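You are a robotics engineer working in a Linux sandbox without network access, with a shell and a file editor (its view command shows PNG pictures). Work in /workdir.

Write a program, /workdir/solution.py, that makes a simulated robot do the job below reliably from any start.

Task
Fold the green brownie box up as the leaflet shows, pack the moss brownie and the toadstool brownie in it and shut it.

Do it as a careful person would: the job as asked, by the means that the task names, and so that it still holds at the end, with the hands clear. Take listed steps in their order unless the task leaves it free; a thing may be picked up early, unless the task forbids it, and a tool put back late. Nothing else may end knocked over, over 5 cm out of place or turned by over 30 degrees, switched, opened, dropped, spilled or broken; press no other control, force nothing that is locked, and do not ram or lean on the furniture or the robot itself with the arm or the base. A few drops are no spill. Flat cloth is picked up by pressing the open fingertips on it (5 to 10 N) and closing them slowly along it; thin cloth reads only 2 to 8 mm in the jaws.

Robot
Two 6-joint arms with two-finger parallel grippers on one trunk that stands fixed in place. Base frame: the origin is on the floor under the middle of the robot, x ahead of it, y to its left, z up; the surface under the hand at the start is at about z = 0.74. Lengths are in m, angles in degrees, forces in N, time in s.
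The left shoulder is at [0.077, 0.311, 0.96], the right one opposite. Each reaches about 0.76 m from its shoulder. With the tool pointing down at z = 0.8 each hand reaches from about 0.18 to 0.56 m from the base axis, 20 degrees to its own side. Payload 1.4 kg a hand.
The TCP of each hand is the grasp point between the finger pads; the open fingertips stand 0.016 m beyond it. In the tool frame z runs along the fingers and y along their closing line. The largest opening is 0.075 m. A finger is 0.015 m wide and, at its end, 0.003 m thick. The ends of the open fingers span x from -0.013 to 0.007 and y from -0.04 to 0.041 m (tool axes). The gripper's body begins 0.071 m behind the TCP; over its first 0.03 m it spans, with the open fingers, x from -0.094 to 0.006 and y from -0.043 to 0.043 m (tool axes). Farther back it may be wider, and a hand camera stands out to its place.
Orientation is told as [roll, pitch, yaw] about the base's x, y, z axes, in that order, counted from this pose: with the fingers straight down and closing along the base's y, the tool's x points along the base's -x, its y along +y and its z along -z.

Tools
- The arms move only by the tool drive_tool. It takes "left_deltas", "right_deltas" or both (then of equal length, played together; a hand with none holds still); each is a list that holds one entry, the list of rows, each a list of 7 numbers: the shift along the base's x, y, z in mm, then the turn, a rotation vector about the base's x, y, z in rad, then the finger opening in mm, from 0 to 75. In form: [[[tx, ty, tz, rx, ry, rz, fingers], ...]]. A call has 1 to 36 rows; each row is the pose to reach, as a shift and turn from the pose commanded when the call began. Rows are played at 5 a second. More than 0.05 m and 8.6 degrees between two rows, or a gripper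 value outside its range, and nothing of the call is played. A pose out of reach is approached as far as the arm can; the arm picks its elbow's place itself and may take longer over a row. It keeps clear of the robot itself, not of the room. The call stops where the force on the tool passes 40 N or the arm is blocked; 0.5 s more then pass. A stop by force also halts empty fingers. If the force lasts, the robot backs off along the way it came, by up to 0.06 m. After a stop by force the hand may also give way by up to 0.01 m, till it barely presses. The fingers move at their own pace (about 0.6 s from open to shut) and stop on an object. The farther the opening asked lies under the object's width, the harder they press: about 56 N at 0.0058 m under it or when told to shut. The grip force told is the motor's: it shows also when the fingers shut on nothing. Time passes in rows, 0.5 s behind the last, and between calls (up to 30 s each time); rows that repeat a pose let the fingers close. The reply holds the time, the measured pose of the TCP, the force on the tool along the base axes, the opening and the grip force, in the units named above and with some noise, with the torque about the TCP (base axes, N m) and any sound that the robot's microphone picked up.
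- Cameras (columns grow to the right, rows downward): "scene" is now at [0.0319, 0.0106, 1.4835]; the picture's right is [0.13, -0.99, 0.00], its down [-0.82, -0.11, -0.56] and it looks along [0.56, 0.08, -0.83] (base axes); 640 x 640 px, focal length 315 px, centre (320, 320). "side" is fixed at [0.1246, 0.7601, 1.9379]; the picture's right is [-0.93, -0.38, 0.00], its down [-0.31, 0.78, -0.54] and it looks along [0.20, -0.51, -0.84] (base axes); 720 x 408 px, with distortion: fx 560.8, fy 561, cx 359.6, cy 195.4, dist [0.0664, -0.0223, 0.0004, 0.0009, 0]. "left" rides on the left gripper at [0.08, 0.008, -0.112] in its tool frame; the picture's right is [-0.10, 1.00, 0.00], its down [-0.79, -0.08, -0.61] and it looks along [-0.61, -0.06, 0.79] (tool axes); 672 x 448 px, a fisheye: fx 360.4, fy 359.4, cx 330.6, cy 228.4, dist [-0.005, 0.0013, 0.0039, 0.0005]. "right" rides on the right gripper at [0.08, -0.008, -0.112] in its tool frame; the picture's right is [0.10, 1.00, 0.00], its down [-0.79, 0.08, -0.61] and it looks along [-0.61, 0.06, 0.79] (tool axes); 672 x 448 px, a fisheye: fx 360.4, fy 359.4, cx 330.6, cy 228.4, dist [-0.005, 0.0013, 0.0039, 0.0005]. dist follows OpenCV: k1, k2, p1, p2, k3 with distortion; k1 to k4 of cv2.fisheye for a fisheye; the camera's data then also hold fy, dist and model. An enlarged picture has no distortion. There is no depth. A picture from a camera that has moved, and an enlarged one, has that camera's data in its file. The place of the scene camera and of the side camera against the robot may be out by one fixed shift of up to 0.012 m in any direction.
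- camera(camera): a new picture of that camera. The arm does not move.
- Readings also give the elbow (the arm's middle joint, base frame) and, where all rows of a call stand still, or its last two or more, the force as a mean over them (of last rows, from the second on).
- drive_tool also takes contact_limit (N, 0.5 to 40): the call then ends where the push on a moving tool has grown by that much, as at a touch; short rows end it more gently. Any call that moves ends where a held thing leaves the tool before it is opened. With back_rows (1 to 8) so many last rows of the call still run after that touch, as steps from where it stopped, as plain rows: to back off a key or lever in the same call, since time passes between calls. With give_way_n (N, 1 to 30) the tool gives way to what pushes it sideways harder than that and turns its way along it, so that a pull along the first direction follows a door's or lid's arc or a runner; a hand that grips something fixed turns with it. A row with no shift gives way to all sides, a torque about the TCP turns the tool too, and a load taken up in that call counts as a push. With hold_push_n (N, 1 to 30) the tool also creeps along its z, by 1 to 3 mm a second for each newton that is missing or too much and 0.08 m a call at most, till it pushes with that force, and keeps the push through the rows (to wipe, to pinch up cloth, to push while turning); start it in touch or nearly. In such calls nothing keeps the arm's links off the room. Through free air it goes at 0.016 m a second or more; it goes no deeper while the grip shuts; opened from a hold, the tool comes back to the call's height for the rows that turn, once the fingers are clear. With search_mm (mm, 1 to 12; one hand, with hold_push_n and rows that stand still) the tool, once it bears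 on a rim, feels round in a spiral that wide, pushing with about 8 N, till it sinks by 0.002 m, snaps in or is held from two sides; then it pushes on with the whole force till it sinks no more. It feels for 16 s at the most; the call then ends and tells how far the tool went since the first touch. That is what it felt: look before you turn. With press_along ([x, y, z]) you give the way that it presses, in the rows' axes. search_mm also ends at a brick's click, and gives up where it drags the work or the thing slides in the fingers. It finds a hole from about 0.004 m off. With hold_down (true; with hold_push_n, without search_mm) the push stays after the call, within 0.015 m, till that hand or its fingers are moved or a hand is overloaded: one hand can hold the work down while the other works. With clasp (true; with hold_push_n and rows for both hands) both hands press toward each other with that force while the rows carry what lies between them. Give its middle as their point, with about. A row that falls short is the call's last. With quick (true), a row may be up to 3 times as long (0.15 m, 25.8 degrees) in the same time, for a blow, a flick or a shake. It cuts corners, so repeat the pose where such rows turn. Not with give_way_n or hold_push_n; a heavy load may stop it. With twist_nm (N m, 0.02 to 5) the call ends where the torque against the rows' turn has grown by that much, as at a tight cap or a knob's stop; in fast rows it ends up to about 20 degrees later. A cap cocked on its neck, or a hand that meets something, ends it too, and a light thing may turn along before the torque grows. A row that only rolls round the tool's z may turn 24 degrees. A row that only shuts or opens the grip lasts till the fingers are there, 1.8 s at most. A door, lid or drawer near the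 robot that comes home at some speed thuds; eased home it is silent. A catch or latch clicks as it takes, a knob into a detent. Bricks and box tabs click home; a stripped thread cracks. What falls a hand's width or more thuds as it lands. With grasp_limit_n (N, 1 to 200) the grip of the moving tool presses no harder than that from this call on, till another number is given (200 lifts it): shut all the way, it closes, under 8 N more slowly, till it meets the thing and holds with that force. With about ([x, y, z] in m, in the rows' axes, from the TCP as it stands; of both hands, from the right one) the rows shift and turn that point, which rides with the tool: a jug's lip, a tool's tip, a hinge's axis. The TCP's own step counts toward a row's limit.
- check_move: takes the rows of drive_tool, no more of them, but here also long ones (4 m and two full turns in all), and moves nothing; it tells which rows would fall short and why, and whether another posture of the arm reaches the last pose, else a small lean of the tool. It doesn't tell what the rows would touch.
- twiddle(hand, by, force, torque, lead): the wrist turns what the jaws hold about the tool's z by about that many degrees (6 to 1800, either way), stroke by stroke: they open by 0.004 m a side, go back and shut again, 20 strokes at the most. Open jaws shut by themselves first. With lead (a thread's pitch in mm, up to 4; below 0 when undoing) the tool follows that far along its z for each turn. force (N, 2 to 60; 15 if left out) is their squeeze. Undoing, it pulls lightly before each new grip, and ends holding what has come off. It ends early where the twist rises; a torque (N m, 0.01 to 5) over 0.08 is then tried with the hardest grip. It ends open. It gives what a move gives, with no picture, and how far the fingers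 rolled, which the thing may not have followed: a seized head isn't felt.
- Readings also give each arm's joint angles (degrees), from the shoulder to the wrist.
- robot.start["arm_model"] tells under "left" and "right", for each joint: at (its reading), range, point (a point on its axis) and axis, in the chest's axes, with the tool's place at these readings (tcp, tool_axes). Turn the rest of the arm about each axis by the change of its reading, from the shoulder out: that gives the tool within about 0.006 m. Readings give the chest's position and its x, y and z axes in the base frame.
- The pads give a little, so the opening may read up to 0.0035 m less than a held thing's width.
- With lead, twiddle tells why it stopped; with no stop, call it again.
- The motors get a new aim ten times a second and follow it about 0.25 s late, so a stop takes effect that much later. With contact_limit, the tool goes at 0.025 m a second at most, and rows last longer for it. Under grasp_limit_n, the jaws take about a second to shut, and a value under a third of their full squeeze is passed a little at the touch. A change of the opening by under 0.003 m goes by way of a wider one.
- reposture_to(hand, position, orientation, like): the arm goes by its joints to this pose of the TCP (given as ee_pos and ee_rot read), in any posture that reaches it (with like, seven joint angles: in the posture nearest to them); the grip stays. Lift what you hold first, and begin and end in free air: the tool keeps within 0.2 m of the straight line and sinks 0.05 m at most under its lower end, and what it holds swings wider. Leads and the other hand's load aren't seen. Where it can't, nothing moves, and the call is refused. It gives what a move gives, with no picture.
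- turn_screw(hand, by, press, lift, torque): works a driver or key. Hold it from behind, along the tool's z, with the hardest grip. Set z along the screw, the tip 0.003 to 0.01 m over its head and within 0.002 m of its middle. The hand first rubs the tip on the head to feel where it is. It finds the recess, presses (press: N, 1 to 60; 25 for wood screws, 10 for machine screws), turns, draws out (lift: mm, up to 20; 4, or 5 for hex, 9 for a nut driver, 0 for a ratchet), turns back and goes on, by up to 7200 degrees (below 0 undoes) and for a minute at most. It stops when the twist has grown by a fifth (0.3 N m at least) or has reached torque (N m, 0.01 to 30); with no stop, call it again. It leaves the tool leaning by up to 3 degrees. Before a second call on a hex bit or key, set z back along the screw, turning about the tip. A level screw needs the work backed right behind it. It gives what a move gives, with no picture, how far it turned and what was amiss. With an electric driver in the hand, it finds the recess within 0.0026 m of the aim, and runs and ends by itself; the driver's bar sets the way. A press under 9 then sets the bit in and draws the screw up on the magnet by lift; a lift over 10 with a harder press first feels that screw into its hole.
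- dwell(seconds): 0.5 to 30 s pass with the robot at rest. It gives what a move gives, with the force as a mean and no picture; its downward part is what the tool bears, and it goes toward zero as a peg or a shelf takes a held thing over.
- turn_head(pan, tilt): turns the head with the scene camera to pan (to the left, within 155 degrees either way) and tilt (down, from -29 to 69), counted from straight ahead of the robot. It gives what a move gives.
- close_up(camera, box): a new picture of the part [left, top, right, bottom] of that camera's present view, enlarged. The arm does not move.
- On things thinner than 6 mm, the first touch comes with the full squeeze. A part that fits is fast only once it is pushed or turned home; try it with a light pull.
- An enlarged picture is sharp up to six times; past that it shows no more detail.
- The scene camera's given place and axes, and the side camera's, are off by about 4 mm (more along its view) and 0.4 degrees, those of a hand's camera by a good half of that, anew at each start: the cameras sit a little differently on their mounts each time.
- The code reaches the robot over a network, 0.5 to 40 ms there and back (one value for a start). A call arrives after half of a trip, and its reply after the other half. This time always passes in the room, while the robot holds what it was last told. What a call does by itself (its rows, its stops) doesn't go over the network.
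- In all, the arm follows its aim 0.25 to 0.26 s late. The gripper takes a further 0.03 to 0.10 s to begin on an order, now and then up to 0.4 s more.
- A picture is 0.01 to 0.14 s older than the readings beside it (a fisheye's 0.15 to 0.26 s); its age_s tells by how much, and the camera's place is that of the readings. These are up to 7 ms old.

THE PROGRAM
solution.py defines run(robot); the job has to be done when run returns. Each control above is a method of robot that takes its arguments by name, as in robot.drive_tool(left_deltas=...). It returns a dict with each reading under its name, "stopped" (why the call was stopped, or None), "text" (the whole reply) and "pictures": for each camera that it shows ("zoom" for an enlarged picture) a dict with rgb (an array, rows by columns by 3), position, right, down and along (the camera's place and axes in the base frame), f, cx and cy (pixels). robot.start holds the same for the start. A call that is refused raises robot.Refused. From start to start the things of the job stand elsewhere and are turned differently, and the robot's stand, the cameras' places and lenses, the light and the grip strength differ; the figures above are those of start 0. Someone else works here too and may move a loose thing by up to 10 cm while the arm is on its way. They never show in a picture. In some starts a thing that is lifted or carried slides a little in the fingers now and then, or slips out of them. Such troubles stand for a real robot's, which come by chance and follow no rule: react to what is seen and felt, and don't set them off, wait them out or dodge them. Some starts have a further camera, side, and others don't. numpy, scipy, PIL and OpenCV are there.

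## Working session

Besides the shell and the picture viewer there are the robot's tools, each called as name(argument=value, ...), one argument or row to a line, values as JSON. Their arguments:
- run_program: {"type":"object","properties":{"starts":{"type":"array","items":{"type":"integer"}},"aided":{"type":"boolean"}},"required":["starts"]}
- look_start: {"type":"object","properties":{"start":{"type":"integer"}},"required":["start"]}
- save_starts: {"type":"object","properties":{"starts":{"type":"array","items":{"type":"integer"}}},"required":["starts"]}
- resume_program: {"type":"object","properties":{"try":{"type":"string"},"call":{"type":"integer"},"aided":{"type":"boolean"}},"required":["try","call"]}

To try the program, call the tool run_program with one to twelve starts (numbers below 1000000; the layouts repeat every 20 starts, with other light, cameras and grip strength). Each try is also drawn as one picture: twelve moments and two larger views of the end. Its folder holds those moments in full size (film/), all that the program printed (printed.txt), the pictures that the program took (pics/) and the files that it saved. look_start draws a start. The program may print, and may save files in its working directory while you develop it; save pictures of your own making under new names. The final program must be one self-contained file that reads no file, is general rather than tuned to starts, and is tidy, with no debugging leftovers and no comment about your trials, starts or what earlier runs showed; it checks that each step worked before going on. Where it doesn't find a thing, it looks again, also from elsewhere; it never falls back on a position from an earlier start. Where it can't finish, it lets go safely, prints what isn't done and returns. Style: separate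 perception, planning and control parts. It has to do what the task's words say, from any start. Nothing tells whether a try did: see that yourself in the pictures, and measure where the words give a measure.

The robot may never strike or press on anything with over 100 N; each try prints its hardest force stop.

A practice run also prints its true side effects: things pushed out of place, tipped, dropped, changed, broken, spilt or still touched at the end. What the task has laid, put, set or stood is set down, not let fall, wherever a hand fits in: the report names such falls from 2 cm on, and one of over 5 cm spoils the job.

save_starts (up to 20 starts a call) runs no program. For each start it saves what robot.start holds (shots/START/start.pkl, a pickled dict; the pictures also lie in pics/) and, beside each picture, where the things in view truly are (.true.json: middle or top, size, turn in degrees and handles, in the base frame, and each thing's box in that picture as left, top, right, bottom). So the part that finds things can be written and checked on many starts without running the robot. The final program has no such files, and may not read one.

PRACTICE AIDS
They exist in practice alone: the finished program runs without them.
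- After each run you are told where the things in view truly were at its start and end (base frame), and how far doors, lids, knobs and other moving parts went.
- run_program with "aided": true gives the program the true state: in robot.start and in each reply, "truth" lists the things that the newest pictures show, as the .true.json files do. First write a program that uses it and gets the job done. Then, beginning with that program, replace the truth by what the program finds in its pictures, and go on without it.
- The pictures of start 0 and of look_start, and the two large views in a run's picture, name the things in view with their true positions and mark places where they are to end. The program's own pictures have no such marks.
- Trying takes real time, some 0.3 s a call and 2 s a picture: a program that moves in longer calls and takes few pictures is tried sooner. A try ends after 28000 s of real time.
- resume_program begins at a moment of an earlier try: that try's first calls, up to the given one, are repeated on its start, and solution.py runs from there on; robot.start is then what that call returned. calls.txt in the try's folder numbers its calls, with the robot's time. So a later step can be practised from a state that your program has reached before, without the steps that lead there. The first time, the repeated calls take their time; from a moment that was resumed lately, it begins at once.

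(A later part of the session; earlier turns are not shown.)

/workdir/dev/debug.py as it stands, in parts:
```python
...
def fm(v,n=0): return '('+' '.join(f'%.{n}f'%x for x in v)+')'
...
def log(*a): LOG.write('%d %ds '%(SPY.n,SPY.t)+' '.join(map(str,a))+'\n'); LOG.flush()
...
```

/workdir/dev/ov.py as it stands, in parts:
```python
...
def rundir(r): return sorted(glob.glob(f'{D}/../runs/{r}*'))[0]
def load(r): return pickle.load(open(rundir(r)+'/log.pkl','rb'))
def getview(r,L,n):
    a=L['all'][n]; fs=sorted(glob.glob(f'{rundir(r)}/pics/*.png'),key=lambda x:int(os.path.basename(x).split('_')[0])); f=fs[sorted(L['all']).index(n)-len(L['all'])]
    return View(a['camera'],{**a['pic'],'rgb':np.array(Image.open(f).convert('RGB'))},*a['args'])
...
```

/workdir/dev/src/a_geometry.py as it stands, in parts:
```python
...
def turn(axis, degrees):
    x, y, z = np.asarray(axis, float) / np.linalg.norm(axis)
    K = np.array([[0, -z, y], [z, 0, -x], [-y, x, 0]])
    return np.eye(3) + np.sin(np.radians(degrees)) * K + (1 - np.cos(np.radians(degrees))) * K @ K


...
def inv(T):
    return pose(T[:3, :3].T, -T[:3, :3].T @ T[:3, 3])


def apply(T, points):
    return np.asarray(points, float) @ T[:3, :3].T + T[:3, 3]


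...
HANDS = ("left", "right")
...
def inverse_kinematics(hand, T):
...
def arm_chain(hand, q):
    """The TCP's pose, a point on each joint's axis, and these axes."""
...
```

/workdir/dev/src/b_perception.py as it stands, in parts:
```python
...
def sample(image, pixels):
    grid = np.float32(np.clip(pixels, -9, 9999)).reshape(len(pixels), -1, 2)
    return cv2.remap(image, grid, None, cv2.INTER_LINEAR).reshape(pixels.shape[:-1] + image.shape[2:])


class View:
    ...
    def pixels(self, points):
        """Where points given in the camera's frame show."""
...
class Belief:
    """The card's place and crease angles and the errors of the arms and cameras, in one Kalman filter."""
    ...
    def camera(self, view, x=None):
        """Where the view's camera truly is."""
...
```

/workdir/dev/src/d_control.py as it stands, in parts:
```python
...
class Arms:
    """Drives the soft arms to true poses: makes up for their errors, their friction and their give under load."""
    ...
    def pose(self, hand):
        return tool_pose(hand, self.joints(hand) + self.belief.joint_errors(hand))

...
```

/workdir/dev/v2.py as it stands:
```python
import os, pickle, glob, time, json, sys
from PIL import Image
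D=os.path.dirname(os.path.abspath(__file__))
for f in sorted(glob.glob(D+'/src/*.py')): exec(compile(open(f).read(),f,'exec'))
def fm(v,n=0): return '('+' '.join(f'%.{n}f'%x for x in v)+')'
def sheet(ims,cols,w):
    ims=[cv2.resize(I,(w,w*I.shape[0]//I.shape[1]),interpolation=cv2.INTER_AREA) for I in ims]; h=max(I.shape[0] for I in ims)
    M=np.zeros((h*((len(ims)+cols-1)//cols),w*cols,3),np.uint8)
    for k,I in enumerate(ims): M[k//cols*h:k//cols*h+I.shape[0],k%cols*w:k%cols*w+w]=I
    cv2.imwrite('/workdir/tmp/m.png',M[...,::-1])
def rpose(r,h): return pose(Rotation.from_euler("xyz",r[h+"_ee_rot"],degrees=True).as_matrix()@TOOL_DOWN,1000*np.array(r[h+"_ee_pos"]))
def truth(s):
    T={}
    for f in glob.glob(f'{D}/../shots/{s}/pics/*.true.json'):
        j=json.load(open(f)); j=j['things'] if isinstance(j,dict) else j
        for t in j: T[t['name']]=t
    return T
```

```bash
cd /workdir/dev; for r in 120 134 107; do echo $r; grep -E 'SQ|stopped|Trace|Error' ../runs/055_start$r/log.txt | cut -c1-230; done
cat > t19.py <<'E'
from ov import *
for r in sys.argv[1:]:
    L=load(r); o=[]
    for line in open(rundir(r)+'/log.txt'):
        if 'WIDTH' not in line: continue
        n=int(line.split()[-1]); name=' '.join(line.split()[3:5]); v=getview(r,L,n); a=L['all'][n]; b=Belief(); b.x=a['x']; F=b.camera(v)
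        t=[t for t in a['things'] if t['name']==name][0]; c=np.array(t['centre'])*1000+[0,0,10]
        s=np.arange(-45,45,.25); u=np.arange(-12,12.1,2); R=turn(Z,t['yaw'])
        P=c+s[None,:,None]*R[:,0]+u[:,None,None]*R[:,1]
        px=v.pixels(apply(inv(F),P.reshape(-1,3))); I=sample(v.picture['rgb'].astype(np.float32),px).reshape(len(u),len(s),3)+1
        m=(I[...,1]/I[...,2]>1.7)&(I[...,1]>1.1*I[...,0]) if 'moss' in name else I[...,0]/I[...,1]>2
        w=[np.ptp(s[k]) for k in m if k.any()]; o.append('%s %.1f'%(name[0],np.median(w) if w else 0))
    print(r,o)
E
python3 t19.py 055_start120 055_start134 055_start107
```

```text
120
32 34s SQ moss brownie 2 t1.3 44.7/2.3 44.4/2.0 44.4/2.5 44.4/2.1 44.4/2.2 up 44.4/2.8 44.4/2.0 44.4/1.9 (0.807, 5) down 44.4/2.3
57 64s SQ moss brownie 3 t1.3 44.1/2.6 44.1/2.8 44.1/2.3 44.1/2.3 44.1/2.8 up 44.1/2.5 44.1/2.8 44.1/2.6 (0.811, 1) down 44.1/2.3
80 91s SQ moss brownie 4 t1.5 44.1/2.4 44.1/2.3 44.1/2.3 44.1/2.3 44.1/2.8 up 44.1/2.7 44.1/2.6 44.1/3.0 (0.809, 1) down 44.1/2.2
105 121s SQ moss brownie 5 t1.8 42.3/4.8 42.3/4.2 42.3/4.1 42.3/4.3 42.3/4.5 up 42.3/4.0 42.3/4.3 42.3/4.2 (0.813, 1) down 42.0/4.6
129 150s SQ moss brownie 7 t1.6 43.5/3.3 41.4/5.3 41.4/5.6 41.4/4.6 41.4/5.5 up 41.4/5.1 41.4/5.3 41.4/4.8 (0.809, 1) down 41.4/5.5
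164 193s SQ toadstool brownie 4 t1.7 42.6/5.1 42.3/4.2 42.3/4.4 42.3/4.2 42.3/3.8 up 42.3/4.2 42.3/4.3 42.3/3.7 (0.795, 3) down 42.3/4.8
186 217s SQ toadstool brownie 4 t1.6 45.0/3.3 40.2/6.5 40.2/6.4 40.2/6.3 40.2/7.2 up 40.2/6.7 row 1 (row 1: the arm is stretched; short by 0.021 m and 1.0
211 249s SQ toadstool brownie 4 t4.3 0.0/27.6 0.0/27.7 0.0/27.5 0.0/27.8 0.0/27.5 up 0.0/27.2 0.0/27.4 0.0/27.6 (0.758, 0) down 0.0/27.0
236 281s SQ toadstool brownie 5.5 t4.1 0.0/42.7 0.0/43.7 0.0/42.6 0.0/42.9 0.0/43.3 up 0.0/43.1 0.0/42.8 0.0/43.0 (0.758, 0) down 0.0/42.9
134
32 33s SQ moss brownie 2 t1.4 44.8/2.9 44.6/2.5 44.6/2.9 44.6/2.3 44.6/2.9 up 44.5/2.2 44.5/2.0 44.5/2.5 (0.815, 1) down 44.5/2.3
54 58s SQ moss brownie 3 t1.6 43.0/4.0 42.9/2.9 42.9/4.1 42.9/3.9 42.9/4.0 up 42.9/3.1 42.9/3.3 42.9/3.8 (0.815, 1) down 42.9/3.6
77 85s SQ moss brownie 4 t1.4 44.5/9.3 43.2/3.2 43.2/3.8 43.2/3.2 43.2/3.6 up 43.2/3.4 43.2/3.5 43.2/3.7 (0.816, 1) down 43.0/3.0
102 113s SQ moss brownie 5 t1.4 43.8/4.6 43.5/2.9 43.5/3.2 43.5/3.3 43.5/3.0 up 43.4/3.3 43.4/3.1 43.4/3.4 (0.815, 1) down 43.4/3.8
125 140s SQ moss brownie 7 t1.7 41.9/4.8 41.9/4.5 41.9/4.5 41.9/5.2 41.9/4.9 up 41.9/4.6 41.9/4.2 41.9/4.6 (0.815, 1) down 41.9/5.0
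158 177s SQ toadstool brownie 4 t1.5 43.0/3.1 43.0/3.2 43.0/3.6 43.0/3.7 43.0/3.5 up 43.0/3.4 43.0/3.4 43.0/3.9 (0.816, 0) down 43.0/3.4
181 204s SQ toadstool brownie 4 t1.7 44.3/9.3 41.9/4.4 41.9/4.3 41.9/4.9 41.9/4.7 up 41.9/3.9 41.9/4.7 41.9/4.7 (0.817, 0) down 41.9/4.3
203 230s SQ toadstool brownie 4 t1.5 43.4/3.2 43.4/3.5 43.4/3.8 43.4/3.1 43.4/3.7 up 43.4/2.9 43.4/3.2 43.4/4.0 (0.818, 0) down 43.4/3.3
224 254s SQ toadstool brownie 5.5 t1.5 43.5/3.1 40.5/6.4 40.5/5.9 40.5/7.1 40.5/5.8 up 40.5/6.5 40.5/5.9 40.5/6.5 (0.817, 0) down 40.5/6.0
107
34 33s SQ moss brownie 2 t1.3 45.8/3.1 45.5/1.3 45.5/2.1 45.5/1.5 45.5/1.9 up 45.5/1.7 45.5/2.1 45.5/1.7 (0.814, 1) down 45.5/2.0
56 59s SQ moss brownie 3 t1.7 44.8/6.6 44.1/2.4 44.1/2.7 44.1/2.1 44.1/2.7 up 44.1/2.9 44.1/2.9 44.1/2.2 (0.816, 1) down 44.1/2.7
80 87s SQ moss brownie 4 t1.3 45.8/2.0 42.3/4.7 42.3/4.7 42.3/4.7 42.3/4.1 up 42.3/4.1 42.3/4.2 42.3/4.1 (0.814, 1) down 42.3/4.5
104 115s SQ moss brownie 5 t1.5 43.7/3.8 43.7/3.4 43.7/3.6 43.7/3.4 43.7/2.8 up 38.8/8.0 38.8/7.9 38.8/8.4 (0.804, 1) down 38.8/8.3
128 144s SQ moss brownie 7 t1.7 41.6/4.3 41.6/4.6 41.6/4.2 41.6/4.8 41.6/4.5 up 41.6/5.0 41.6/4.7 41.6/4.1 (0.812, 1) down 41.3/3.8
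165 183s SQ toadstool brownie 4 t1.3 45.8/0.8 42.7/4.2 42.7/4.7 42.7/3.8 42.7/4.1 up 42.7/3.7 42.7/4.0 42.7/3.2 (0.818, 0) down 42.7/4.1
188 210s SQ toadstool brownie 4 t1.5 43.4/7.6 42.3/4.7 42.3/4.8 42.3/4.4 42.3/4.2 up 42.3/4.3 42.3/4.1 42.3/4.0 (0.815, 0) down 42.3/4.2
211 236s SQ toadstool brownie 4 t1.5 43.7/11.4 42.3/4.3 42.3/4.5 42.3/4.3 42.3/4.1 up 42.3/3.4 42.3/3.9 42.3/4.0 (0.816, 0) down 42.3/4.2
235 265s SQ toadstool brownie 5.5 t1.6 43.0/4.1 43.0/3.9 43.0/3.7 43.0/3.9 43.0/3.6 up 43.0/3.5 43.0/3.8 43.0/3.7 (0.818, 0) down 43.0/3.6
055_start120 ['m 35.2', 'm 35.0', 'm 37.2', 'm 33.0', 'm 39.0', 'm 29.8', 't 43.2', 't 44.5', 't 43.2', 't 43.8', 't 44.2']
055_start134 ['m 47.8', 'm 47.8', 'm 47.8', 'm 47.8', 'm 47.5', 'm 47.8', 't 47.2', 't 47.0', 't 47.2', 't 47.2', 't 46.8']
055_start107 ['m 46.8', 'm 46.8', 'm 46.8', 'm 46.5', 'm 45.8', 'm 46.2', 't 47.0', 't 47.0', 't 47.0', 't 47.2', 't 47.0']
```

```bash
cd /workdir/dev; sed -n '/^164 /,/^212 /p' ../runs/055_start120/log.txt | cut -c1-170; python3 - <<'E'
from ov import *
L=load('055_start120')
for n,name,k,rep,wh in L['calls']:
    if 150<=n<=156 or 172<=n<=205:
        if 'left_ee_pos' in rep and name=='drive_tool': print(n,name[:5],rep['left_ee_pos'],rep['left_ee_rot'],rep['left_contact_force'],[str(v)[:70] for a,v in rep.items() if 'reach' in a])
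E
```

```text
164 193s SQ toadstool brownie 4 t1.7 42.6/5.1 42.3/4.2 42.3/4.4 42.3/4.2 42.3/3.8 up 42.3/4.2 42.3/4.3 42.3/3.7 (0.795, 3) down 42.3/4.8
165 194s   jaws left 42.3->64.2 (64,200)
169 198s  #169 toadstool brownie (668 89 748)72 true (674 89 748)67 t0
174 203s WIDTH toadstool brownie 174
179 209s   jaws left 72.3->58.2 (58,200)
180 211s   jaws left 58.2->45.0 (0,4)
186 217s SQ toadstool brownie 4 t1.6 45.0/3.3 40.2/6.5 40.2/6.4 40.2/6.3 40.2/7.2 up 40.2/6.7 row 1 (row 1: the arm is stretched; short by 0.021 m and 1.0
187 218s   jaws left 40.2->64.2 (64,200)
191 222s  #191 toadstool brownie (652 76 748)74 true (657 72 748)68 t0
196 227s WIDTH toadstool brownie 196
201 232s   jaws left 72.3->58.2 (58,200)
202 237s   jaws left 58.2->0.0 (0,4)
211 249s SQ toadstool brownie 4 t4.3 0.0/27.6 0.0/27.7 0.0/27.5 0.0/27.8 0.0/27.5 up 0.0/27.2 0.0/27.4 0.0/27.6 (0.758, 0) down 0.0/27.0
212 251s   jaws left 0.0->64.5 (64,200)
152 drive [0.6461, 0.0938, 0.7866] [0.0, -38.4, -19.8] [-14.3, 5.0, 0.4] []
153 drive [0.6478, 0.093, 0.7703] [0.0, -38.4, -20.1] [-14.5, 4.6, 2.3] []
154 drive [0.6506, 0.0921, 0.772] [-0.1, -39.2, -20.1] [-8.1, 2.5, 2.2] []
155 drive [0.6529, 0.0922, 0.7739] [0.1, -39.5, -20.3] [-13.4, 4.3, 4.4] []
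172 drive [0.6375, 0.0973, 0.8337] [-0.4, -37.4, -17.5] [1.1, -0.3, 2.3] []
175 drive [0.6371, 0.0997, 0.7357] [0.8, -28.4, -19.5] [8.6, -2.8, -0.5] []
176 drive [0.6559, 0.0936, 0.77] [0.5, -33.5, -19.0] [-3.2, 0.4, -2.2] []
177 drive [0.6521, 0.0929, 0.7811] [-0.8, -32.9, -16.5] [-4.2, 1.8, -1.1] []
178 drive [0.6605, 0.0913, 0.7686] [-0.7, -34.9, -16.8] [6.1, -2.4, -1.6] []
179 drive [0.6625, 0.0906, 0.7707] [-0.5, -35.4, -17.2] [3.8, -2.2, -1.5] []
180 drive [0.664, 0.0899, 0.7717] [-0.5, -35.9, -17.3] [6.5, -3.8, -1.8] []
185 drive [0.6549, 0.0926, 0.8406] [-0.3, -35.6, -17.5] [1.7, -1.9, -4.5] []
186 drive [0.6476, 0.0744, 0.8533] [-0.4, -36.2, -18.2] [6.3, -2.3, -3.4] ['row 1 (row 1: the arm is stretched; short by 0.021 m and 1.0 degrees)']
187 drive [0.6457, 0.0755, 0.8549] [-0.5, -35.8, -17.8] [8.3, -3.3, -1.9] []
188 drive [0.6522, 0.0955, 0.8272] [0.2, -34.8, -17.4] [-5.6, 2.3, 1.5] []
189 drive [0.6509, 0.0954, 0.8113] [0.2, -36.4, -18.0] [3.8, -2.0, 2.5] []
192 drive [0.6127, 0.0872, 0.8243] [0.2, -39.5, -15.7] [9.1, -3.4, -0.4] []
193 drive [0.609, 0.0898, 0.8141] [-0.1, -39.0, -15.6] [-3.7, 1.2, 2.6] []
194 drive [0.6073, 0.0899, 0.8129] [0.0, -38.4, -16.0] [-9.9, 3.4, 0.4] []
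197 drive [0.6411, 0.0766, 0.799] [0.0, -38.6, -16.1] [-14.5, 4.6, 1.5] []
198 drive [0.6409, 0.0767, 0.7991] [0.0, -38.5, -16.1] [-13.9, 5.6, 0.0] []
199 drive [0.6413, 0.0781, 0.7992] [-0.1, -38.5, -16.0] [-11.2, 3.3, -0.3] []
200 drive [0.6499, 0.0757, 0.7904] [-0.3, -40.5, -15.8] [-5.2, 1.6, 2.7] []
201 drive [0.6504, 0.0762, 0.7906] [-0.5, -40.5, -15.7] [-7.9, 1.5, 3.5] []
202 drive [0.6523, 0.0756, 0.7912] [-0.7, -41.1, -15.6] [-7.4, 2.2, 1.8] []
```

```bash
cd /workdir/dev; sed -n 95,168p src/a_geometry.py; python3 - <<'E'
from ov import *
L=load('055_start120')
for n,name,k,rep,wh in L['calls']:
    if 148<=n<=156 or 172<=n<=202:
        if 'left_ee_pos' in rep and name=='drive_tool': print(n,rep['left_joint angles'],fm(inverse_kinematics('left',rpose(rep,'left')),1),fm(k['left_deltas'][0][-1][:3],1),fm(np.degrees(k['left_deltas'][0][-1][3:6]),1))
E
```

```text
# ================================================== model of the arms =================================================

HANDS = ("left", "right")
OTHER = {"left": "right", "right": "left"}
TOOL_DOWN = np.diag([-1.0, 1.0, -1.0])
TIP = np.array([0.0, 0.0, 16.0])
SHOULDER = {"left": np.array([60.0, 300.0, 960.0]), "right": np.array([60.0, -300.0, 960.0])}
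UPPER_ARM, FOREARM, FOREARM_BEND, WRIST_LINK = 264.0, 252.2, np.arctan2(60, 245), 74.0
WRIST_IN_TOOL = np.array([-44.0, 0.0, -166.3])
FINGER = [(16, -6, 3), (-6, -24, 8), (-28, -50, 14), (-55, -94, 20), (-71, -94, 20)]  # z, back edge's x, thickness
FINGER_END = np.array([(-20.6, 0.2, -4), (-2.9, 0.2, 16), (5, 1.2, 16), (5, 3.3, 16), (5.8, 6.4, -4)])  # as its camera sees it
PLATFORM_EDGE, PLATFORM_LEVELS = 168.0, (800.0, 893.0)  # the slab that the arms stand on


def inverse_kinematics(hand, T):
    across, along = T[:3, 0], T[:3, 2]
    wrist = apply(T, WRIST_IN_TOOL) - SHOULDER[hand]
    yaw = np.arctan2(wrist[1], wrist[0])
    out, side = np.array([np.cos(yaw), np.sin(yaw), 0]), np.array([-np.sin(yaw), np.cos(yaw), 0])
    pitch = np.arctan2(-along @ out, -along[2])
    r, z = wrist @ out - 20 + WRIST_LINK * np.sin(pitch), wrist[2] + WRIST_LINK * np.cos(pitch)
    span = np.hypot(r, z)
    cosine = (UPPER_ARM ** 2 + span ** 2 - FOREARM ** 2) / (2 * UPPER_ARM * span)
    lift = np.arctan2(r, z) - np.arccos(np.clip(cosine, -1, 1))
    fore = np.arctan2(UPPER_ARM * np.cos(lift) - z, r - UPPER_ARM * np.sin(lift)) + FOREARM_BEND
    rest = np.sin(pitch) * Z - np.cos(pitch) * out
    roll = np.arctan2(np.cross(rest, across) @ -along, rest @ across)
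    return np.degrees([yaw, lift, fore - lift + np.pi / 2, pitch - fore + np.pi / 2,
                       np.arcsin(np.clip(along @ side, -1, 1)), roll])


def arm_chain(hand, q):
    """The TCP's pose, a point on each joint's axis, and these axes."""
    yaw, lift, elbow, bend = np.radians(q[:4])
    out, side = np.array([np.cos(yaw), np.sin(yaw), 0]), np.array([-np.sin(yaw), np.cos(yaw), 0])
    fore = lift + elbow - np.pi / 2
    pitch = fore + bend - np.pi / 2
    S = SHOULDER[hand] + 20 * out
    E = S + UPPER_ARM * (np.sin(lift) * out + np.cos(lift) * Z)
    J = E + FOREARM * (np.cos(fore - FOREARM_BEND) * out - np.sin(fore - FOREARM_BEND) * Z)
    link, normal = -np.sin(pitch) * out - np.cos(pitch) * Z, np.cos(pitch) * out - np.sin(pitch) * Z
    W = J + WRIST_LINK * link
    along = turn(normal, q[4]) @ link
    across = turn(-along, q[5]) @ -normal
    R = np.column_stack([across, np.cross(along, across), along])
    return (pose(R, W - R @ WRIST_IN_TOOL), np.array([SHOULDER[hand], S, E, J, W, W]),
            np.array([Z, side, side, side, normal, -along]))


def tool_pose(hand, q):
    return arm_chain(hand, q)[0]


def joint_margin(hand, T):
    """Degrees that the joints have to spare at this pose; below zero where it is out of reach."""
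    q = inverse_kinematics(hand, T)
    return min(q[1] + 88, 118 - q[1], q[2] - 20, 175 - q[2], 88 - abs(q[3]), 88 - abs(q[4]), 118 - abs(q[5]))


def joint_torques(hand, q, force, point):
    _, pivots, axes = arm_chain(hand, q)
    return np.cross(axes, point - pivots) @ force / 1000


def leaned_within_reach(hand, T):
    """T, leaned about the fingertips as far as the wrist and the elbow need."""
    for _ in range(30):
        q = inverse_kinematics(hand, T)
        if q[3] < 83 and q[2] > 26:
            break
        T = about(apply(T, TIP), [*unit(q[0] - 90), 0], 2) @ T
    return T


148 [19.3, 56.4, 0.0, 69.9, 16.1, 89.5, -0.6] (-19.3 56.4 69.9 16.1 -0.6 -0.7) (9.7 -2.4 15.0) (-0.8 -2.2 0.2)
149 [19.3, 56.2, 0.0, 69.1, 16.4, 89.8, -0.5] (-19.3 56.3 68.9 16.6 -0.2 -0.5) (-3.3 1.7 2.3) (0.4 1.0 0.1)
152 [19.3, 66.6, 0.0, 51.5, 23.5, 89.7, -0.4] (-19.3 66.6 51.6 23.4 -0.3 -0.4) (22.5 -11.8 -44.3) (0.2 3.3 -0.8)
153 [19.3, 68.8, 0.0, 51.0, 21.9, 89.5, -0.6] (-19.3 68.7 51.1 21.8 -0.5 -0.6) (7.3 -1.8 -17.3) (0.1 -1.9 -1.1)
154 [19.3, 68.7, 0.0, 51.1, 21.0, 89.4, -0.6] (-19.3 68.7 51.1 21.0 -0.6 -0.6) (0.0 0.0 0.0) (0.0 0.0 0.0)
155 [19.2, 68.9, 0.0, 50.5, 21.0, 89.3, -0.9] (-19.2 68.9 50.3 21.2 -0.6 -0.8) (0.0 0.0 0.0) (0.0 0.0 0.0)
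172 [19.4, 61.2, 0.0, 50.9, 30.5, 90.7, 1.5] (-19.4 61.2 50.7 30.7 0.8 1.5) (-14.7 4.0 -49.6) (1.3 5.0 -0.6)
175 [19.4, 85.4, 0.0, 21.4, 44.7, 90.8, -0.1] (-19.3 85.9 20.4 45.3 0.7 -0.1) (7.6 2.1 -74.2) (3.2 6.4 -1.2)
176 [19.3, 83.8, 0.0, 18.6, 44.1, 90.7, 0.3] (-19.3 84.1 17.9 44.5 0.6 0.2) (23.2 -9.1 48.8) (-3.4 -6.5 1.7)
177 [19.3, 82.3, 0.0, 18.9, 45.9, 90.7, 2.3] (-19.3 82.5 18.4 46.2 0.7 2.4) (-4.1 -0.1 9.5) (-0.7 1.1 1.7)
178 [19.2, 83.2, 0.0, 20.8, 41.1, 90.7, 2.0] (-19.2 83.1 20.8 41.2 0.7 2.0) (10.5 -1.8 -15.2) (0.1 -2.5 -1.4)
179 [19.2, 83.4, 0.0, 20.0, 41.2, 90.7, 1.7] (-19.2 83.5 19.7 41.4 0.7 1.7) (0.0 0.0 0.0) (0.0 0.0 0.0)
180 [19.2, 82.9, 0.0, 20.9, 40.3, 90.7, 1.6] (-19.2 83.0 20.8 40.3 0.6 1.6) (0.0 0.0 0.0) (0.0 0.0 0.0)
185 [19.3, 76.3, 0.0, 18.5, 49.5, 90.8, 1.5] (-19.3 77.2 16.8 50.5 0.8 1.5) (-6.6 4.0 88.7) (0.1 -1.2 0.4)
186 [21.2, 74.6, 0.0, 19.3, 50.0, 91.3, 2.4] (-21.2 74.7 19.1 50.0 1.4 2.4) (-1.5 -1.5 -34.3) (-0.3 2.0 -0.8)
187 [21.2, 74.0, 0.0, 20.1, 50.1, 91.5, 2.7] (-21.2 74.2 19.6 50.4 1.5 2.7) (0.0 0.0 0.0) (0.0 0.0 0.0)
188 [19.3, 74.2, 0.0, 25.5, 45.5, 91.3, 1.6] (-19.3 74.2 25.6 45.5 1.3 1.5) (9.2 19.0 -53.9) (0.8 1.7 -0.5)
189 [19.3, 69.4, 0.0, 39.5, 34.8, 91.0, 1.1] (-19.3 69.3 39.6 34.7 1.0 1.0) (-6.0 1.4 -21.3) (-0.3 -0.8 -0.4)
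192 [21.9, 54.0, 0.0, 67.6, 19.1, 94.2, 4.8] (-21.9 54.1 67.5 19.1 4.1 4.8) (-36.7 -10.0 34.1) (-1.3 -4.6 3.8)
193 [21.6, 54.2, 0.0, 69.4, 17.6, 93.7, 4.7] (-21.6 54.2 69.4 17.5 3.7 4.7) (-8.4 4.5 -36.3) (0.9 3.3 -1.9)
194 [21.7, 54.3, 0.0, 69.3, 18.1, 93.6, 4.5] (-21.7 54.4 69.2 18.2 3.5 4.4) (1.0 -1.6 7.6) (0.2 0.7 -0.2)
197 [21.6, 65.8, 0.0, 50.2, 25.5, 93.4, 4.3] (-21.6 65.9 50.1 25.5 3.5 4.3) (33.9 -9.3 -14.3) (-0.2 -0.4 0.1)
198 [21.6, 65.9, 0.0, 50.1, 25.6, 93.4, 4.3] (-21.6 65.9 50.0 25.7 3.4 4.3) (0.5 1.5 0.1) (-0.0 0.1 0.1)
199 [21.5, 65.8, 0.0, 50.1, 25.6, 93.3, 4.3] (-21.5 65.9 50.1 25.7 3.3 4.3) (0.7 1.3 0.2) (-0.1 -0.0 0.1)
200 [21.4, 67.4, 0.0, 50.1, 22.2, 93.3, 4.3] (-21.4 67.4 50.0 22.2 3.3 4.3) (9.2 -2.8 -14.9) (-0.9 -2.5 0.1)
201 [21.3, 67.4, 0.0, 50.0, 22.1, 93.1, 4.2] (-21.3 67.5 49.8 22.3 3.1 4.3) (0.0 0.0 0.0) (0.0 0.0 0.0)
202 [21.2, 67.5, 0.0, 50.0, 21.5, 93.0, 4.2] (-21.2 67.5 50.0 21.5 3.0 4.3) (0.0 0.0 0.0) (0.0 0.0 0.0)
```

```bash
cd /workdir/dev; cat > t20.py <<'E'
from ov import *
def lags(r):
    L=load(r); aim={}; out=[]
    for n,name,k,rep,wh in L['calls']:
        if 'left_ee_pos' not in rep: continue
        rd={h:rpose(rep,h) for h in HANDS}
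        if not aim:
            st=pickle.load(open(f'{D}/../shots/%d/start.pkl'%(int(r.split('start')[1])%20),'rb')); aim={h:None for h in HANDS}
            aim=dict(L['states'][min(L['states'])]['arms']['aim']) if L['states'] else None
        cut=rep.get('stopped') or next((rep[a] for a in rep if 'out of reach' in a),None)
        for h in HANDS:
            if h+'_deltas' in k:
                d=k[h+'_deltas'][0][-1]; aim[h]=pose(Rotation.from_rotvec(d[3:6]).as_matrix()@aim[h][:3,:3],aim[h][:3,3]+d[:3])
            if cut and (rep.get('stopped') or h+'_deltas' in k): aim[h]=rd[h]
        for h in HANDS:
            q=inverse_kinematics(h,rd[h]); lag=inverse_kinematics(h,aim[h])-q; _,piv,ax=arm_chain(h,q)
            tau=-(np.cross(ax,rd[h][:3,3]-piv)@np.array(rep[h+'_contact_force'])/1000+ax@np.array(rep[h+'_moment']))
            out.append((n,h,q,lag,tau/Arms.STIFFNESS,cut,h+'_deltas' in k,wh))
    return out
if __name__=='__main__':
  for r in sys.argv[1:]:
    O=lags(r)
    for h in HANDS:
        A=np.array([o[3] for o in O if o[1]==h and o[6]]); B=np.array([o[4] for o in O if o[1]==h and o[6]]); s=''
        for j in range(6):
            c=np.polyfit(B[:,j],A[:,j],1); s+=' %.2f%+.2f~%.2f'%(*c,np.std(A[:,j]-np.polyval(c,B[:,j])))
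        print(r,h,s)
E
python3 t20.py 054_start102 054_start109 054_start111 054_start121; python3 - <<'E'
from ov import *
L=load('055_start120')
for n,name,k,rep,wh in L['calls']:
    if n==186: print({a:b for a,b in rep.items() if 'reach' in a or 'comm' in a or 'stop' in a})
E
grep -h -E '^18[5-7]' ../runs/055_start120/calls.txt | cut -c1-400
```

```text
054_start102 left  0.64-0.08~0.39 0.77+0.59~1.12 0.56-0.34~0.77 -0.09+0.38~1.76 0.36+0.15~1.26 0.64+0.17~0.78
054_start102 right  0.60-0.09~0.28 0.85-0.03~0.87 0.77+0.10~0.45 0.26-0.56~1.77 0.67+0.23~1.27 0.84+0.03~0.87
054_start109 left  0.62-0.09~0.35 0.84+0.27~1.12 0.57-0.35~0.64 -0.04+0.40~1.64 0.36+0.07~1.12 0.59+0.16~0.64
054_start109 right  0.51-0.04~0.29 0.77+0.16~1.02 0.76+0.01~0.50 0.60-0.65~2.26 0.69+0.33~1.20 0.70-0.00~0.80
054_start111 left  0.71-0.11~0.36 0.80+0.27~1.33 0.52-0.01~1.13 -0.10-0.10~1.89 0.38+0.38~1.27 0.56+0.24~0.69
054_start111 right  0.77-0.11~0.30 0.83-0.02~0.96 0.76+0.01~0.48 0.44-0.41~1.95 0.64+0.28~1.23 0.71+0.04~0.85
054_start121 left  0.76-0.19~0.47 0.85+0.23~1.27 0.59-0.02~1.16 -0.06-0.22~2.06 0.27+0.56~1.49 0.66+0.41~0.83
054_start121 right  0.65-0.07~0.35 0.82-0.01~0.94 0.73+0.11~0.50 0.51-0.64~2.10 0.71+0.39~1.21 0.78+0.00~0.81
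{'stopped': None, 'left hand out of reach, approached as far as the arm can': 'row 1 (row 1: the arm is stretched; short by 0.021 m and 1.0 degrees)'}
185 216.6 s drive_tool
186 217.5 s drive_tool
187 218.8 s drive_tool
```

```bash
cd /workdir/dev; python3 - <<'E'
from t20 import *
import re
allq=[]
for r in ['054_start102','054_start109','054_start111','054_start121','054_start126']:
    O=lags(r)
    for o in O:
        if o[6] and re.search(r'(approach|park|carry|pin):\d+$',o[7]) : allq.append((o[3],o[4],o[2]))
A=np.array([a[0] for a in allq]); B=np.array([a[1] for a in allq])
ok=np.all(np.abs(B[:,:3])<2.2*Arms.DEAD_BAND[:3],axis=1)
print(len(A),ok.sum())
for p in (1,5,25,50,75,95,99): print(p,fm(np.percentile(A[ok],p,axis=0),2),fm(np.percentile(B[ok],p,axis=0),2))
print('cap',2.2*Arms.DEAD_BAND)
O=lags('055_start120')
for o in O:
    if o[1]=='left' and o[6] and 184<o[0]<203: print(o[0],fm(o[3],1),fm(o[4],1))
E
```

```text
383 337
1 (-0.85 -2.45 -1.60 -4.34 -1.19 -1.29) (-0.64 -1.84 -1.91 -3.59 -2.50 -1.52)
5 (-0.57 -1.80 -1.15 -2.24 -1.07 -1.08) (-0.43 -0.74 -1.50 -2.75 -1.88 -0.98)
25 (-0.27 0.00 0.05 -1.20 -0.73 -0.71) (-0.20 0.35 0.12 -0.43 -0.81 -0.44)
50 (-0.04 0.89 0.50 -0.87 -0.12 0.22) (0.01 0.59 0.51 0.10 -0.08 0.03)
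75 (0.26 1.24 0.78 -0.46 0.74 0.77) (0.23 0.88 0.84 0.73 0.66 0.57)
95 (0.52 1.69 1.69 0.86 1.73 1.22) (0.46 1.41 1.73 3.52 1.64 1.10)
99 (0.68 1.97 3.66 1.23 2.43 1.88) (0.61 1.74 1.95 4.02 4.19 1.54)
cap [0.77 2.64 2.2  1.98 1.76 1.54]Traceback (most recent call last):
  File "<stdin>", line 13, in <module>
  File "/workdir/dev/t20.py", line 13, in lags
    d=k[h+'_deltas'][0][-1]; aim[h]=pose(Rotation.from_rotvec(d[3:6]).as_matrix()@aim[h][:3,:3],aim[h][:3,3]+d[:3])
                                                                                  ~~~^^^
TypeError: 'NoneType' object is not subscriptable
```

```bash
cd /workdir/dev; grep -E '==|=>|!!|heard|stopped| NO |OTHER|jaws|#' ../runs/054_start105/log.txt | head -60 | cut -c1-170; cat t11.py; python3 t11.py 054_start105 053_start105 054_start134 2>&1 | cut -c1-260
```

```text
0 0s == find the card
8 6s  #8 S ok 433*0.91 (336 -40)5 mv4 err(5 12 1)+0.2 t0/0 
8 6s =>  
8 6s == loosen the near side
11 12s  #11 R ok 161*0.82 (332 -47)5 mv8 err(1 5 1)-0.0 t0/0 
21 26s  #20 S ok 439*0.85 (398 -181)-11 mv42 err(1 -1 0)-0.0 t0/0 
21 26s  #21 R ok 213*0.79 (393 -183)-11 mv5 err(-4 -3 1)-0.1 t0/0 
24 32s  #24 R ok 291*0.76 (394 -182)-11 mv2 err(-3 -2 0)-0.1 t0/0 
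33 42s  #32 S ok 400*0.88 (403 -212)-7 mv12 err(-3 -3 1)-0.2 t0/0 
33 42s  #33 R ok 327*0.87 (403 -213)-7 mv1 err(-3 -4 1)-0.3 t0/0 
36 49s  #36 R ok 159*0.82 (403 -212)-7 mv1 err(-3 -3 0)-0.3 t0/0 
48 66s   jaws right 74.8->67.3 (51,20)
51 70s   jaws right 58.8->73.6 (75,None)
55 73s  #54 S ok 231*0.87 (404 -212)-7 mv1 err(-3 -3 0)-0.4 t0/0 ns=11~1/11
55 73s  #55 R ok 138*0.67 (404 -212)-7 mv1 err(-3 -3 1)-0.4 t0/0 
55 73s =>  ns=12
55 73s == loosen the far side
58 80s  #58 R ok 186*0.91 (403 -213)-7 mv1 err(-4 -4 0)-0.5 t0/0 
64 88s   stopped stopped in row 4 (right hand): the force on the tool passed its limit at 41 N (the readings are from after the stop); the commanded pose is now the me
64 88s !! <run_path>.Stumble: stopped in row 4 (right hand): the force on the tool passed its limit at 41 N (the readings are from after the stop); the commanded pose is 
66 90s   jaws right 74.8->74.8 (90,None)
69 94s   jaws left 75.0->75.0 (90,None)
76 100s  #74 S ok 466*0.92 (403 -212)-7 mv0 err(-4 -3 1)-0.5 t0/0 
76 100s  #75 L ok 138*0.88 (403 -211)-7 mv1 err(-4 -2 1)-0.3 t0/0 
76 100s  #76 R ok 422*0.95 (401 -213)-7 mv2 err(-6 -4 0)-0.3 t0/0 
76 100s =>  ns=12
76 100s == loosen the far side
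79 105s  #79 R ok 270*0.87 (400 -212)-7 mv1 err(-7 -3 0)-0.2 t0/0 
89 117s   stopped stopped in row 3 (right hand): the force on the tool passed its limit at 51 N (the readings are from after the stop); the commanded pose is now the me
89 117s !! <run_path>.Stumble: stopped in row 3 (right hand): the force on the tool passed its limit at 51 N (the readings are from after the stop); the commanded pose is
91 120s   jaws right 74.5->74.6 (90,None)
94 124s   jaws left 75.0->75.0 (90,None)
101 130s  #99 S ok 476*0.91 (379 -215)-3 mv21 err(-6 -3 1)-0.7 t0/0 
101 130s  #100 L ok 83*0.89 (379 -215)-3 mv0 err(-6 -3 1)-0.7 t0/0 
101 130s  #101 R ok 414*0.96 (379 -215)-3 mv1 err(-6 -3 1)-0.7 t0/0 
101 130s =>  ns=12
101 130s == loosen the far side
104 136s  #104 R ok 167*0.75 (380 -214)-3 mv1 err(-5 -2 1)-0.7 t0/0 
119 152s   jaws right 74.4->53.2 (51,20)
121 155s   jaws right 51.0->74.1 (75,None)
125 158s  #124 S ok 263*0.94 (379 -214)-3 mv1 err(-6 -1 -1)-0.8 t0/0 fs=1~2/0
125 158s  #125 R ok 145*0.80 (379 -214)-3 mv0 err(-6 -1 -0)-0.7 t0/0 fs=-0~1/0
125 158s =>  ns=12
125 158s == loosen the far side
128 163s  #128 R ok 142*0.64 (380 -214)-3 mv0 err(-5 -1 -0)-0.7 t0/0 
144 180s   jaws right 74.5->52.4 (51,20)
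146 184s   jaws right 50.2->74.1 (75,None)
150 187s  #149 S ok 264*0.85 (381 -214)-3 mv1 err(-6 -2 0)+0.2 t0/0 fs=1~2/0
150 187s  #150 R ok 149*0.77 (381 -214)-3 mv0 err(-6 -2 1)+0.2 t0/0 
150 187s =>  ns=12
150 187s == loosen the far side
153 192s  #153 R ok 143*0.69 (381 -214)-3 mv0 err(-6 -2 1)+0.2 t0/0 
169 208s   jaws right 74.5->52.4 (51,20)
171 212s   jaws right 50.2->74.1 (75,None)
175 215s  #174 S ok 266*0.88 (382 -215)-3 mv1 err(-5 -2 -1)+0.1 t0/0 fs=1~2/0
175 215s  #175 R ok 157*0.76 (382 -214)-3 mv0 err(-5 -1 -0)+0.2 t0/0 
175 215s =>  ns=12
175 215s == loosen the far side
178 220s  #178 R ok 145*0.67 (382 -215)-3 mv0 err(-5 -2 -1)+0.2 t0/0 
195 238s   jaws right 74.5->52.5 (51,20)
# flips: one line each
from ov import *
for r in sys.argv[1:]:
    L=load(r); C=[c for c in L['calls'] if 'loosen_side' in c[4] and 'drag' not in c[4]]; print(r)
    for i,c in enumerate(C):
        if c[2].get('grasp_limit_n') is None: continue
        j=i-1
        while len(C[j][2]['right_deltas'][0])==1: j-=1
        w=[w for w in L['views'] if w['n']<=c[0]][-1]; B=belief_of(w['after']); Bt,a0,_=w['truth']
        nx=[w for w in L['views'] if w['n']>c[0]][0]; a1=nx['truth'][1]
        def st(c):
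            rep=c[3]; T=inv(B.base)@tool_pose('right',inverse_kinematics('right',rpose(rep,'right'))+B.joint_errors('right')); g=rep['right_finger_gap']*1000
            s=np.sign(T[0,3]); tips=[apply(T,TIP+k*g/2*Y)*[s,1,1] for k in(1,-1)]; tips.sort(key=lambda p:p[0]); F=B.base[:3,:3].T@rep['right_contact_force']*[s,1,1]
            return 'i(%.0f %.1f) o(%.0f %.1f) g%.0f F(%.0f %.0f)'%(*tips[0][::2],*tips[1][::2],g,F[0],F[2]),s,rep
        s=st(c)[1]; n='near side' if s<0 else 'far side'
        print(c[0],n[0],'%.0f>%4.1f'%(a0.get(n,np.nan),a1.get(n,np.nan)),'n%d'%(i-j-1),st(C[j])[0],'|',st(C[i-1])[0],'|',st(c)[0],'G%.0f'%c[3]['right_grip_force'],'|',st(C[i+1])[0],'G%.0f'%C[i+1][3]['right_grip_force'],'mv',fm(Bt[:3,:3].T[:2]@(nx['truth'][0]-Bt)[:3,3]*s) if Bt is not None and nx['truth'][0] is not None else '')
054_start105
48 n 0>11.4 n7 i(68 4.1) o(142 -1.6) g75 F(-1 23) | i(68 0.2) o(142 -1.6) g75 F(6 22) | i(70 0.2) o(137 -1.5) g67 F(7 20) G16 | i(77 3.1) o(126 35.7) g59 F(3 14) G16 mv (-1 -0)
119 f 0> 0.1 n10 i(48 0.9) o(121 -8.5) g74 F(2 29) | i(47 -5.4) o(122 -7.7) g74 F(5 30) | i(55 -6.9) o(109 -8.8) g53 F(-1 31) G8 | i(58 -0.5) o(99 29.5) g51 F(0 17) G0 mv (0 -1)
144 f 0> 0.1 n11 i(44 2.4) o(117 -8.3) g74 F(1 30) | i(43 -6.0) o(117 -8.6) g74 F(2 29) | i(54 -6.6) o(106 -8.3) g52 F(1 30) G8 | i(56 -0.7) o(97 28.8) g50 F(-1 18) G0 mv (2 1)
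169 f 0> 0.1 n11 i(43 2.4) o(116 -8.3) g74 F(2 30) | i(41 -6.2) o(116 -8.8) g74 F(1 31) | i(53 -6.6) o(105 -8.2) g52 F(1 31) G8 | i(56 -0.3) o(96 29.2) g50 F(-2 19) G0 mv (0 -1)
195 f 0> 0.1 n12 i(42 2.8) o(116 -8.3) g74 F(-4 31) | i(41 -6.2) o(116 -8.6) g74 F(3 31) | i(51 -6.6) o(103 -8.2) g52 F(-1 31) G8 | i(53 -0.0) o(94 29.7) g50 F(-1 18) G0 mv (1 0)
220 f 0> 0.1 n11 i(42 2.4) o(116 -8.2) g74 F(-3 31) | i(41 -6.0) o(116 -8.5) g74 F(2 31) | i(53 -6.5) o(105 -8.1) g52 F(0 31) G9 | i(55 0.4) o(95 29.8) g50 F(-1 18) G0 mv (-1 -0)
246 f 0> 0.1 n12 i(42 2.8) o(116 -8.0) g74 F(-2 31) | i(41 -5.7) o(115 -7.7) g74 F(3 31) | i(50 -6.1) o(103 -7.7) g53 F(-1 32) G9 | i(52 0.6) o(93 30.3) g50 F(-2 19) G0 mv (-1 -1)
053_start105
45 n 0>11.0 n8 i(67 4.0) o(141 -2.1) g75 F(-2 23) | i(66 -0.1) o(141 -2.0) g75 F(5 21) | i(68 -0.0) o(137 -1.8) g69 F(4 21) G16 | i(75 3.0) o(120 33.6) g55 F(-1 13) G0 mv (2 0)
75 f 0>11.5 n6 i(59 2.0) o(134 -5.9) g75 F(-1 23) | i(58 -2.8) o(133 -6.9) g75 F(5 23) | i(60 -2.5) o(130 -6.4) g70 F(6 24) G17 | i(67 -0.3) o(112 28.5) g54 F(2 15) G0 mv (-1 -0)
054_start134
45 n 0>10.0 n7 i(68 4.3) o(142 -1.7) g75 F(0 24) | i(67 0.6) o(142 -1.5) g75 F(7 21) | i(70 0.3) o(136 -1.8) g66 F(5 21) G16 | i(75 3.4) o(124 35.4) g59 F(4 15) G16 mv (-1 1)
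138 f 0> 3.4 n7 i(61 2.0) o(135 -5.8) g75 F(-2 22) | i(58 -3.0) o(133 -7.1) g75 F(6 22) | i(61 -2.3) o(133 -6.0) g72 F(4 22) G16 | i(64 0.0) o(109 26.8) g52 F(4 9) G0 mv (0 0)
156 f 3>13.2 n6 i(60 1.0) o(134 -6.8) g75 F(-1 24) | i(59 -2.7) o(134 -6.8) g75 F(6 24) | i(61 -2.9) o(131 -6.8) g71 F(3 25) G17 | i(71 1.5) o(119 32.5) g58 F(5 8) G10 mv (-2 1)
```

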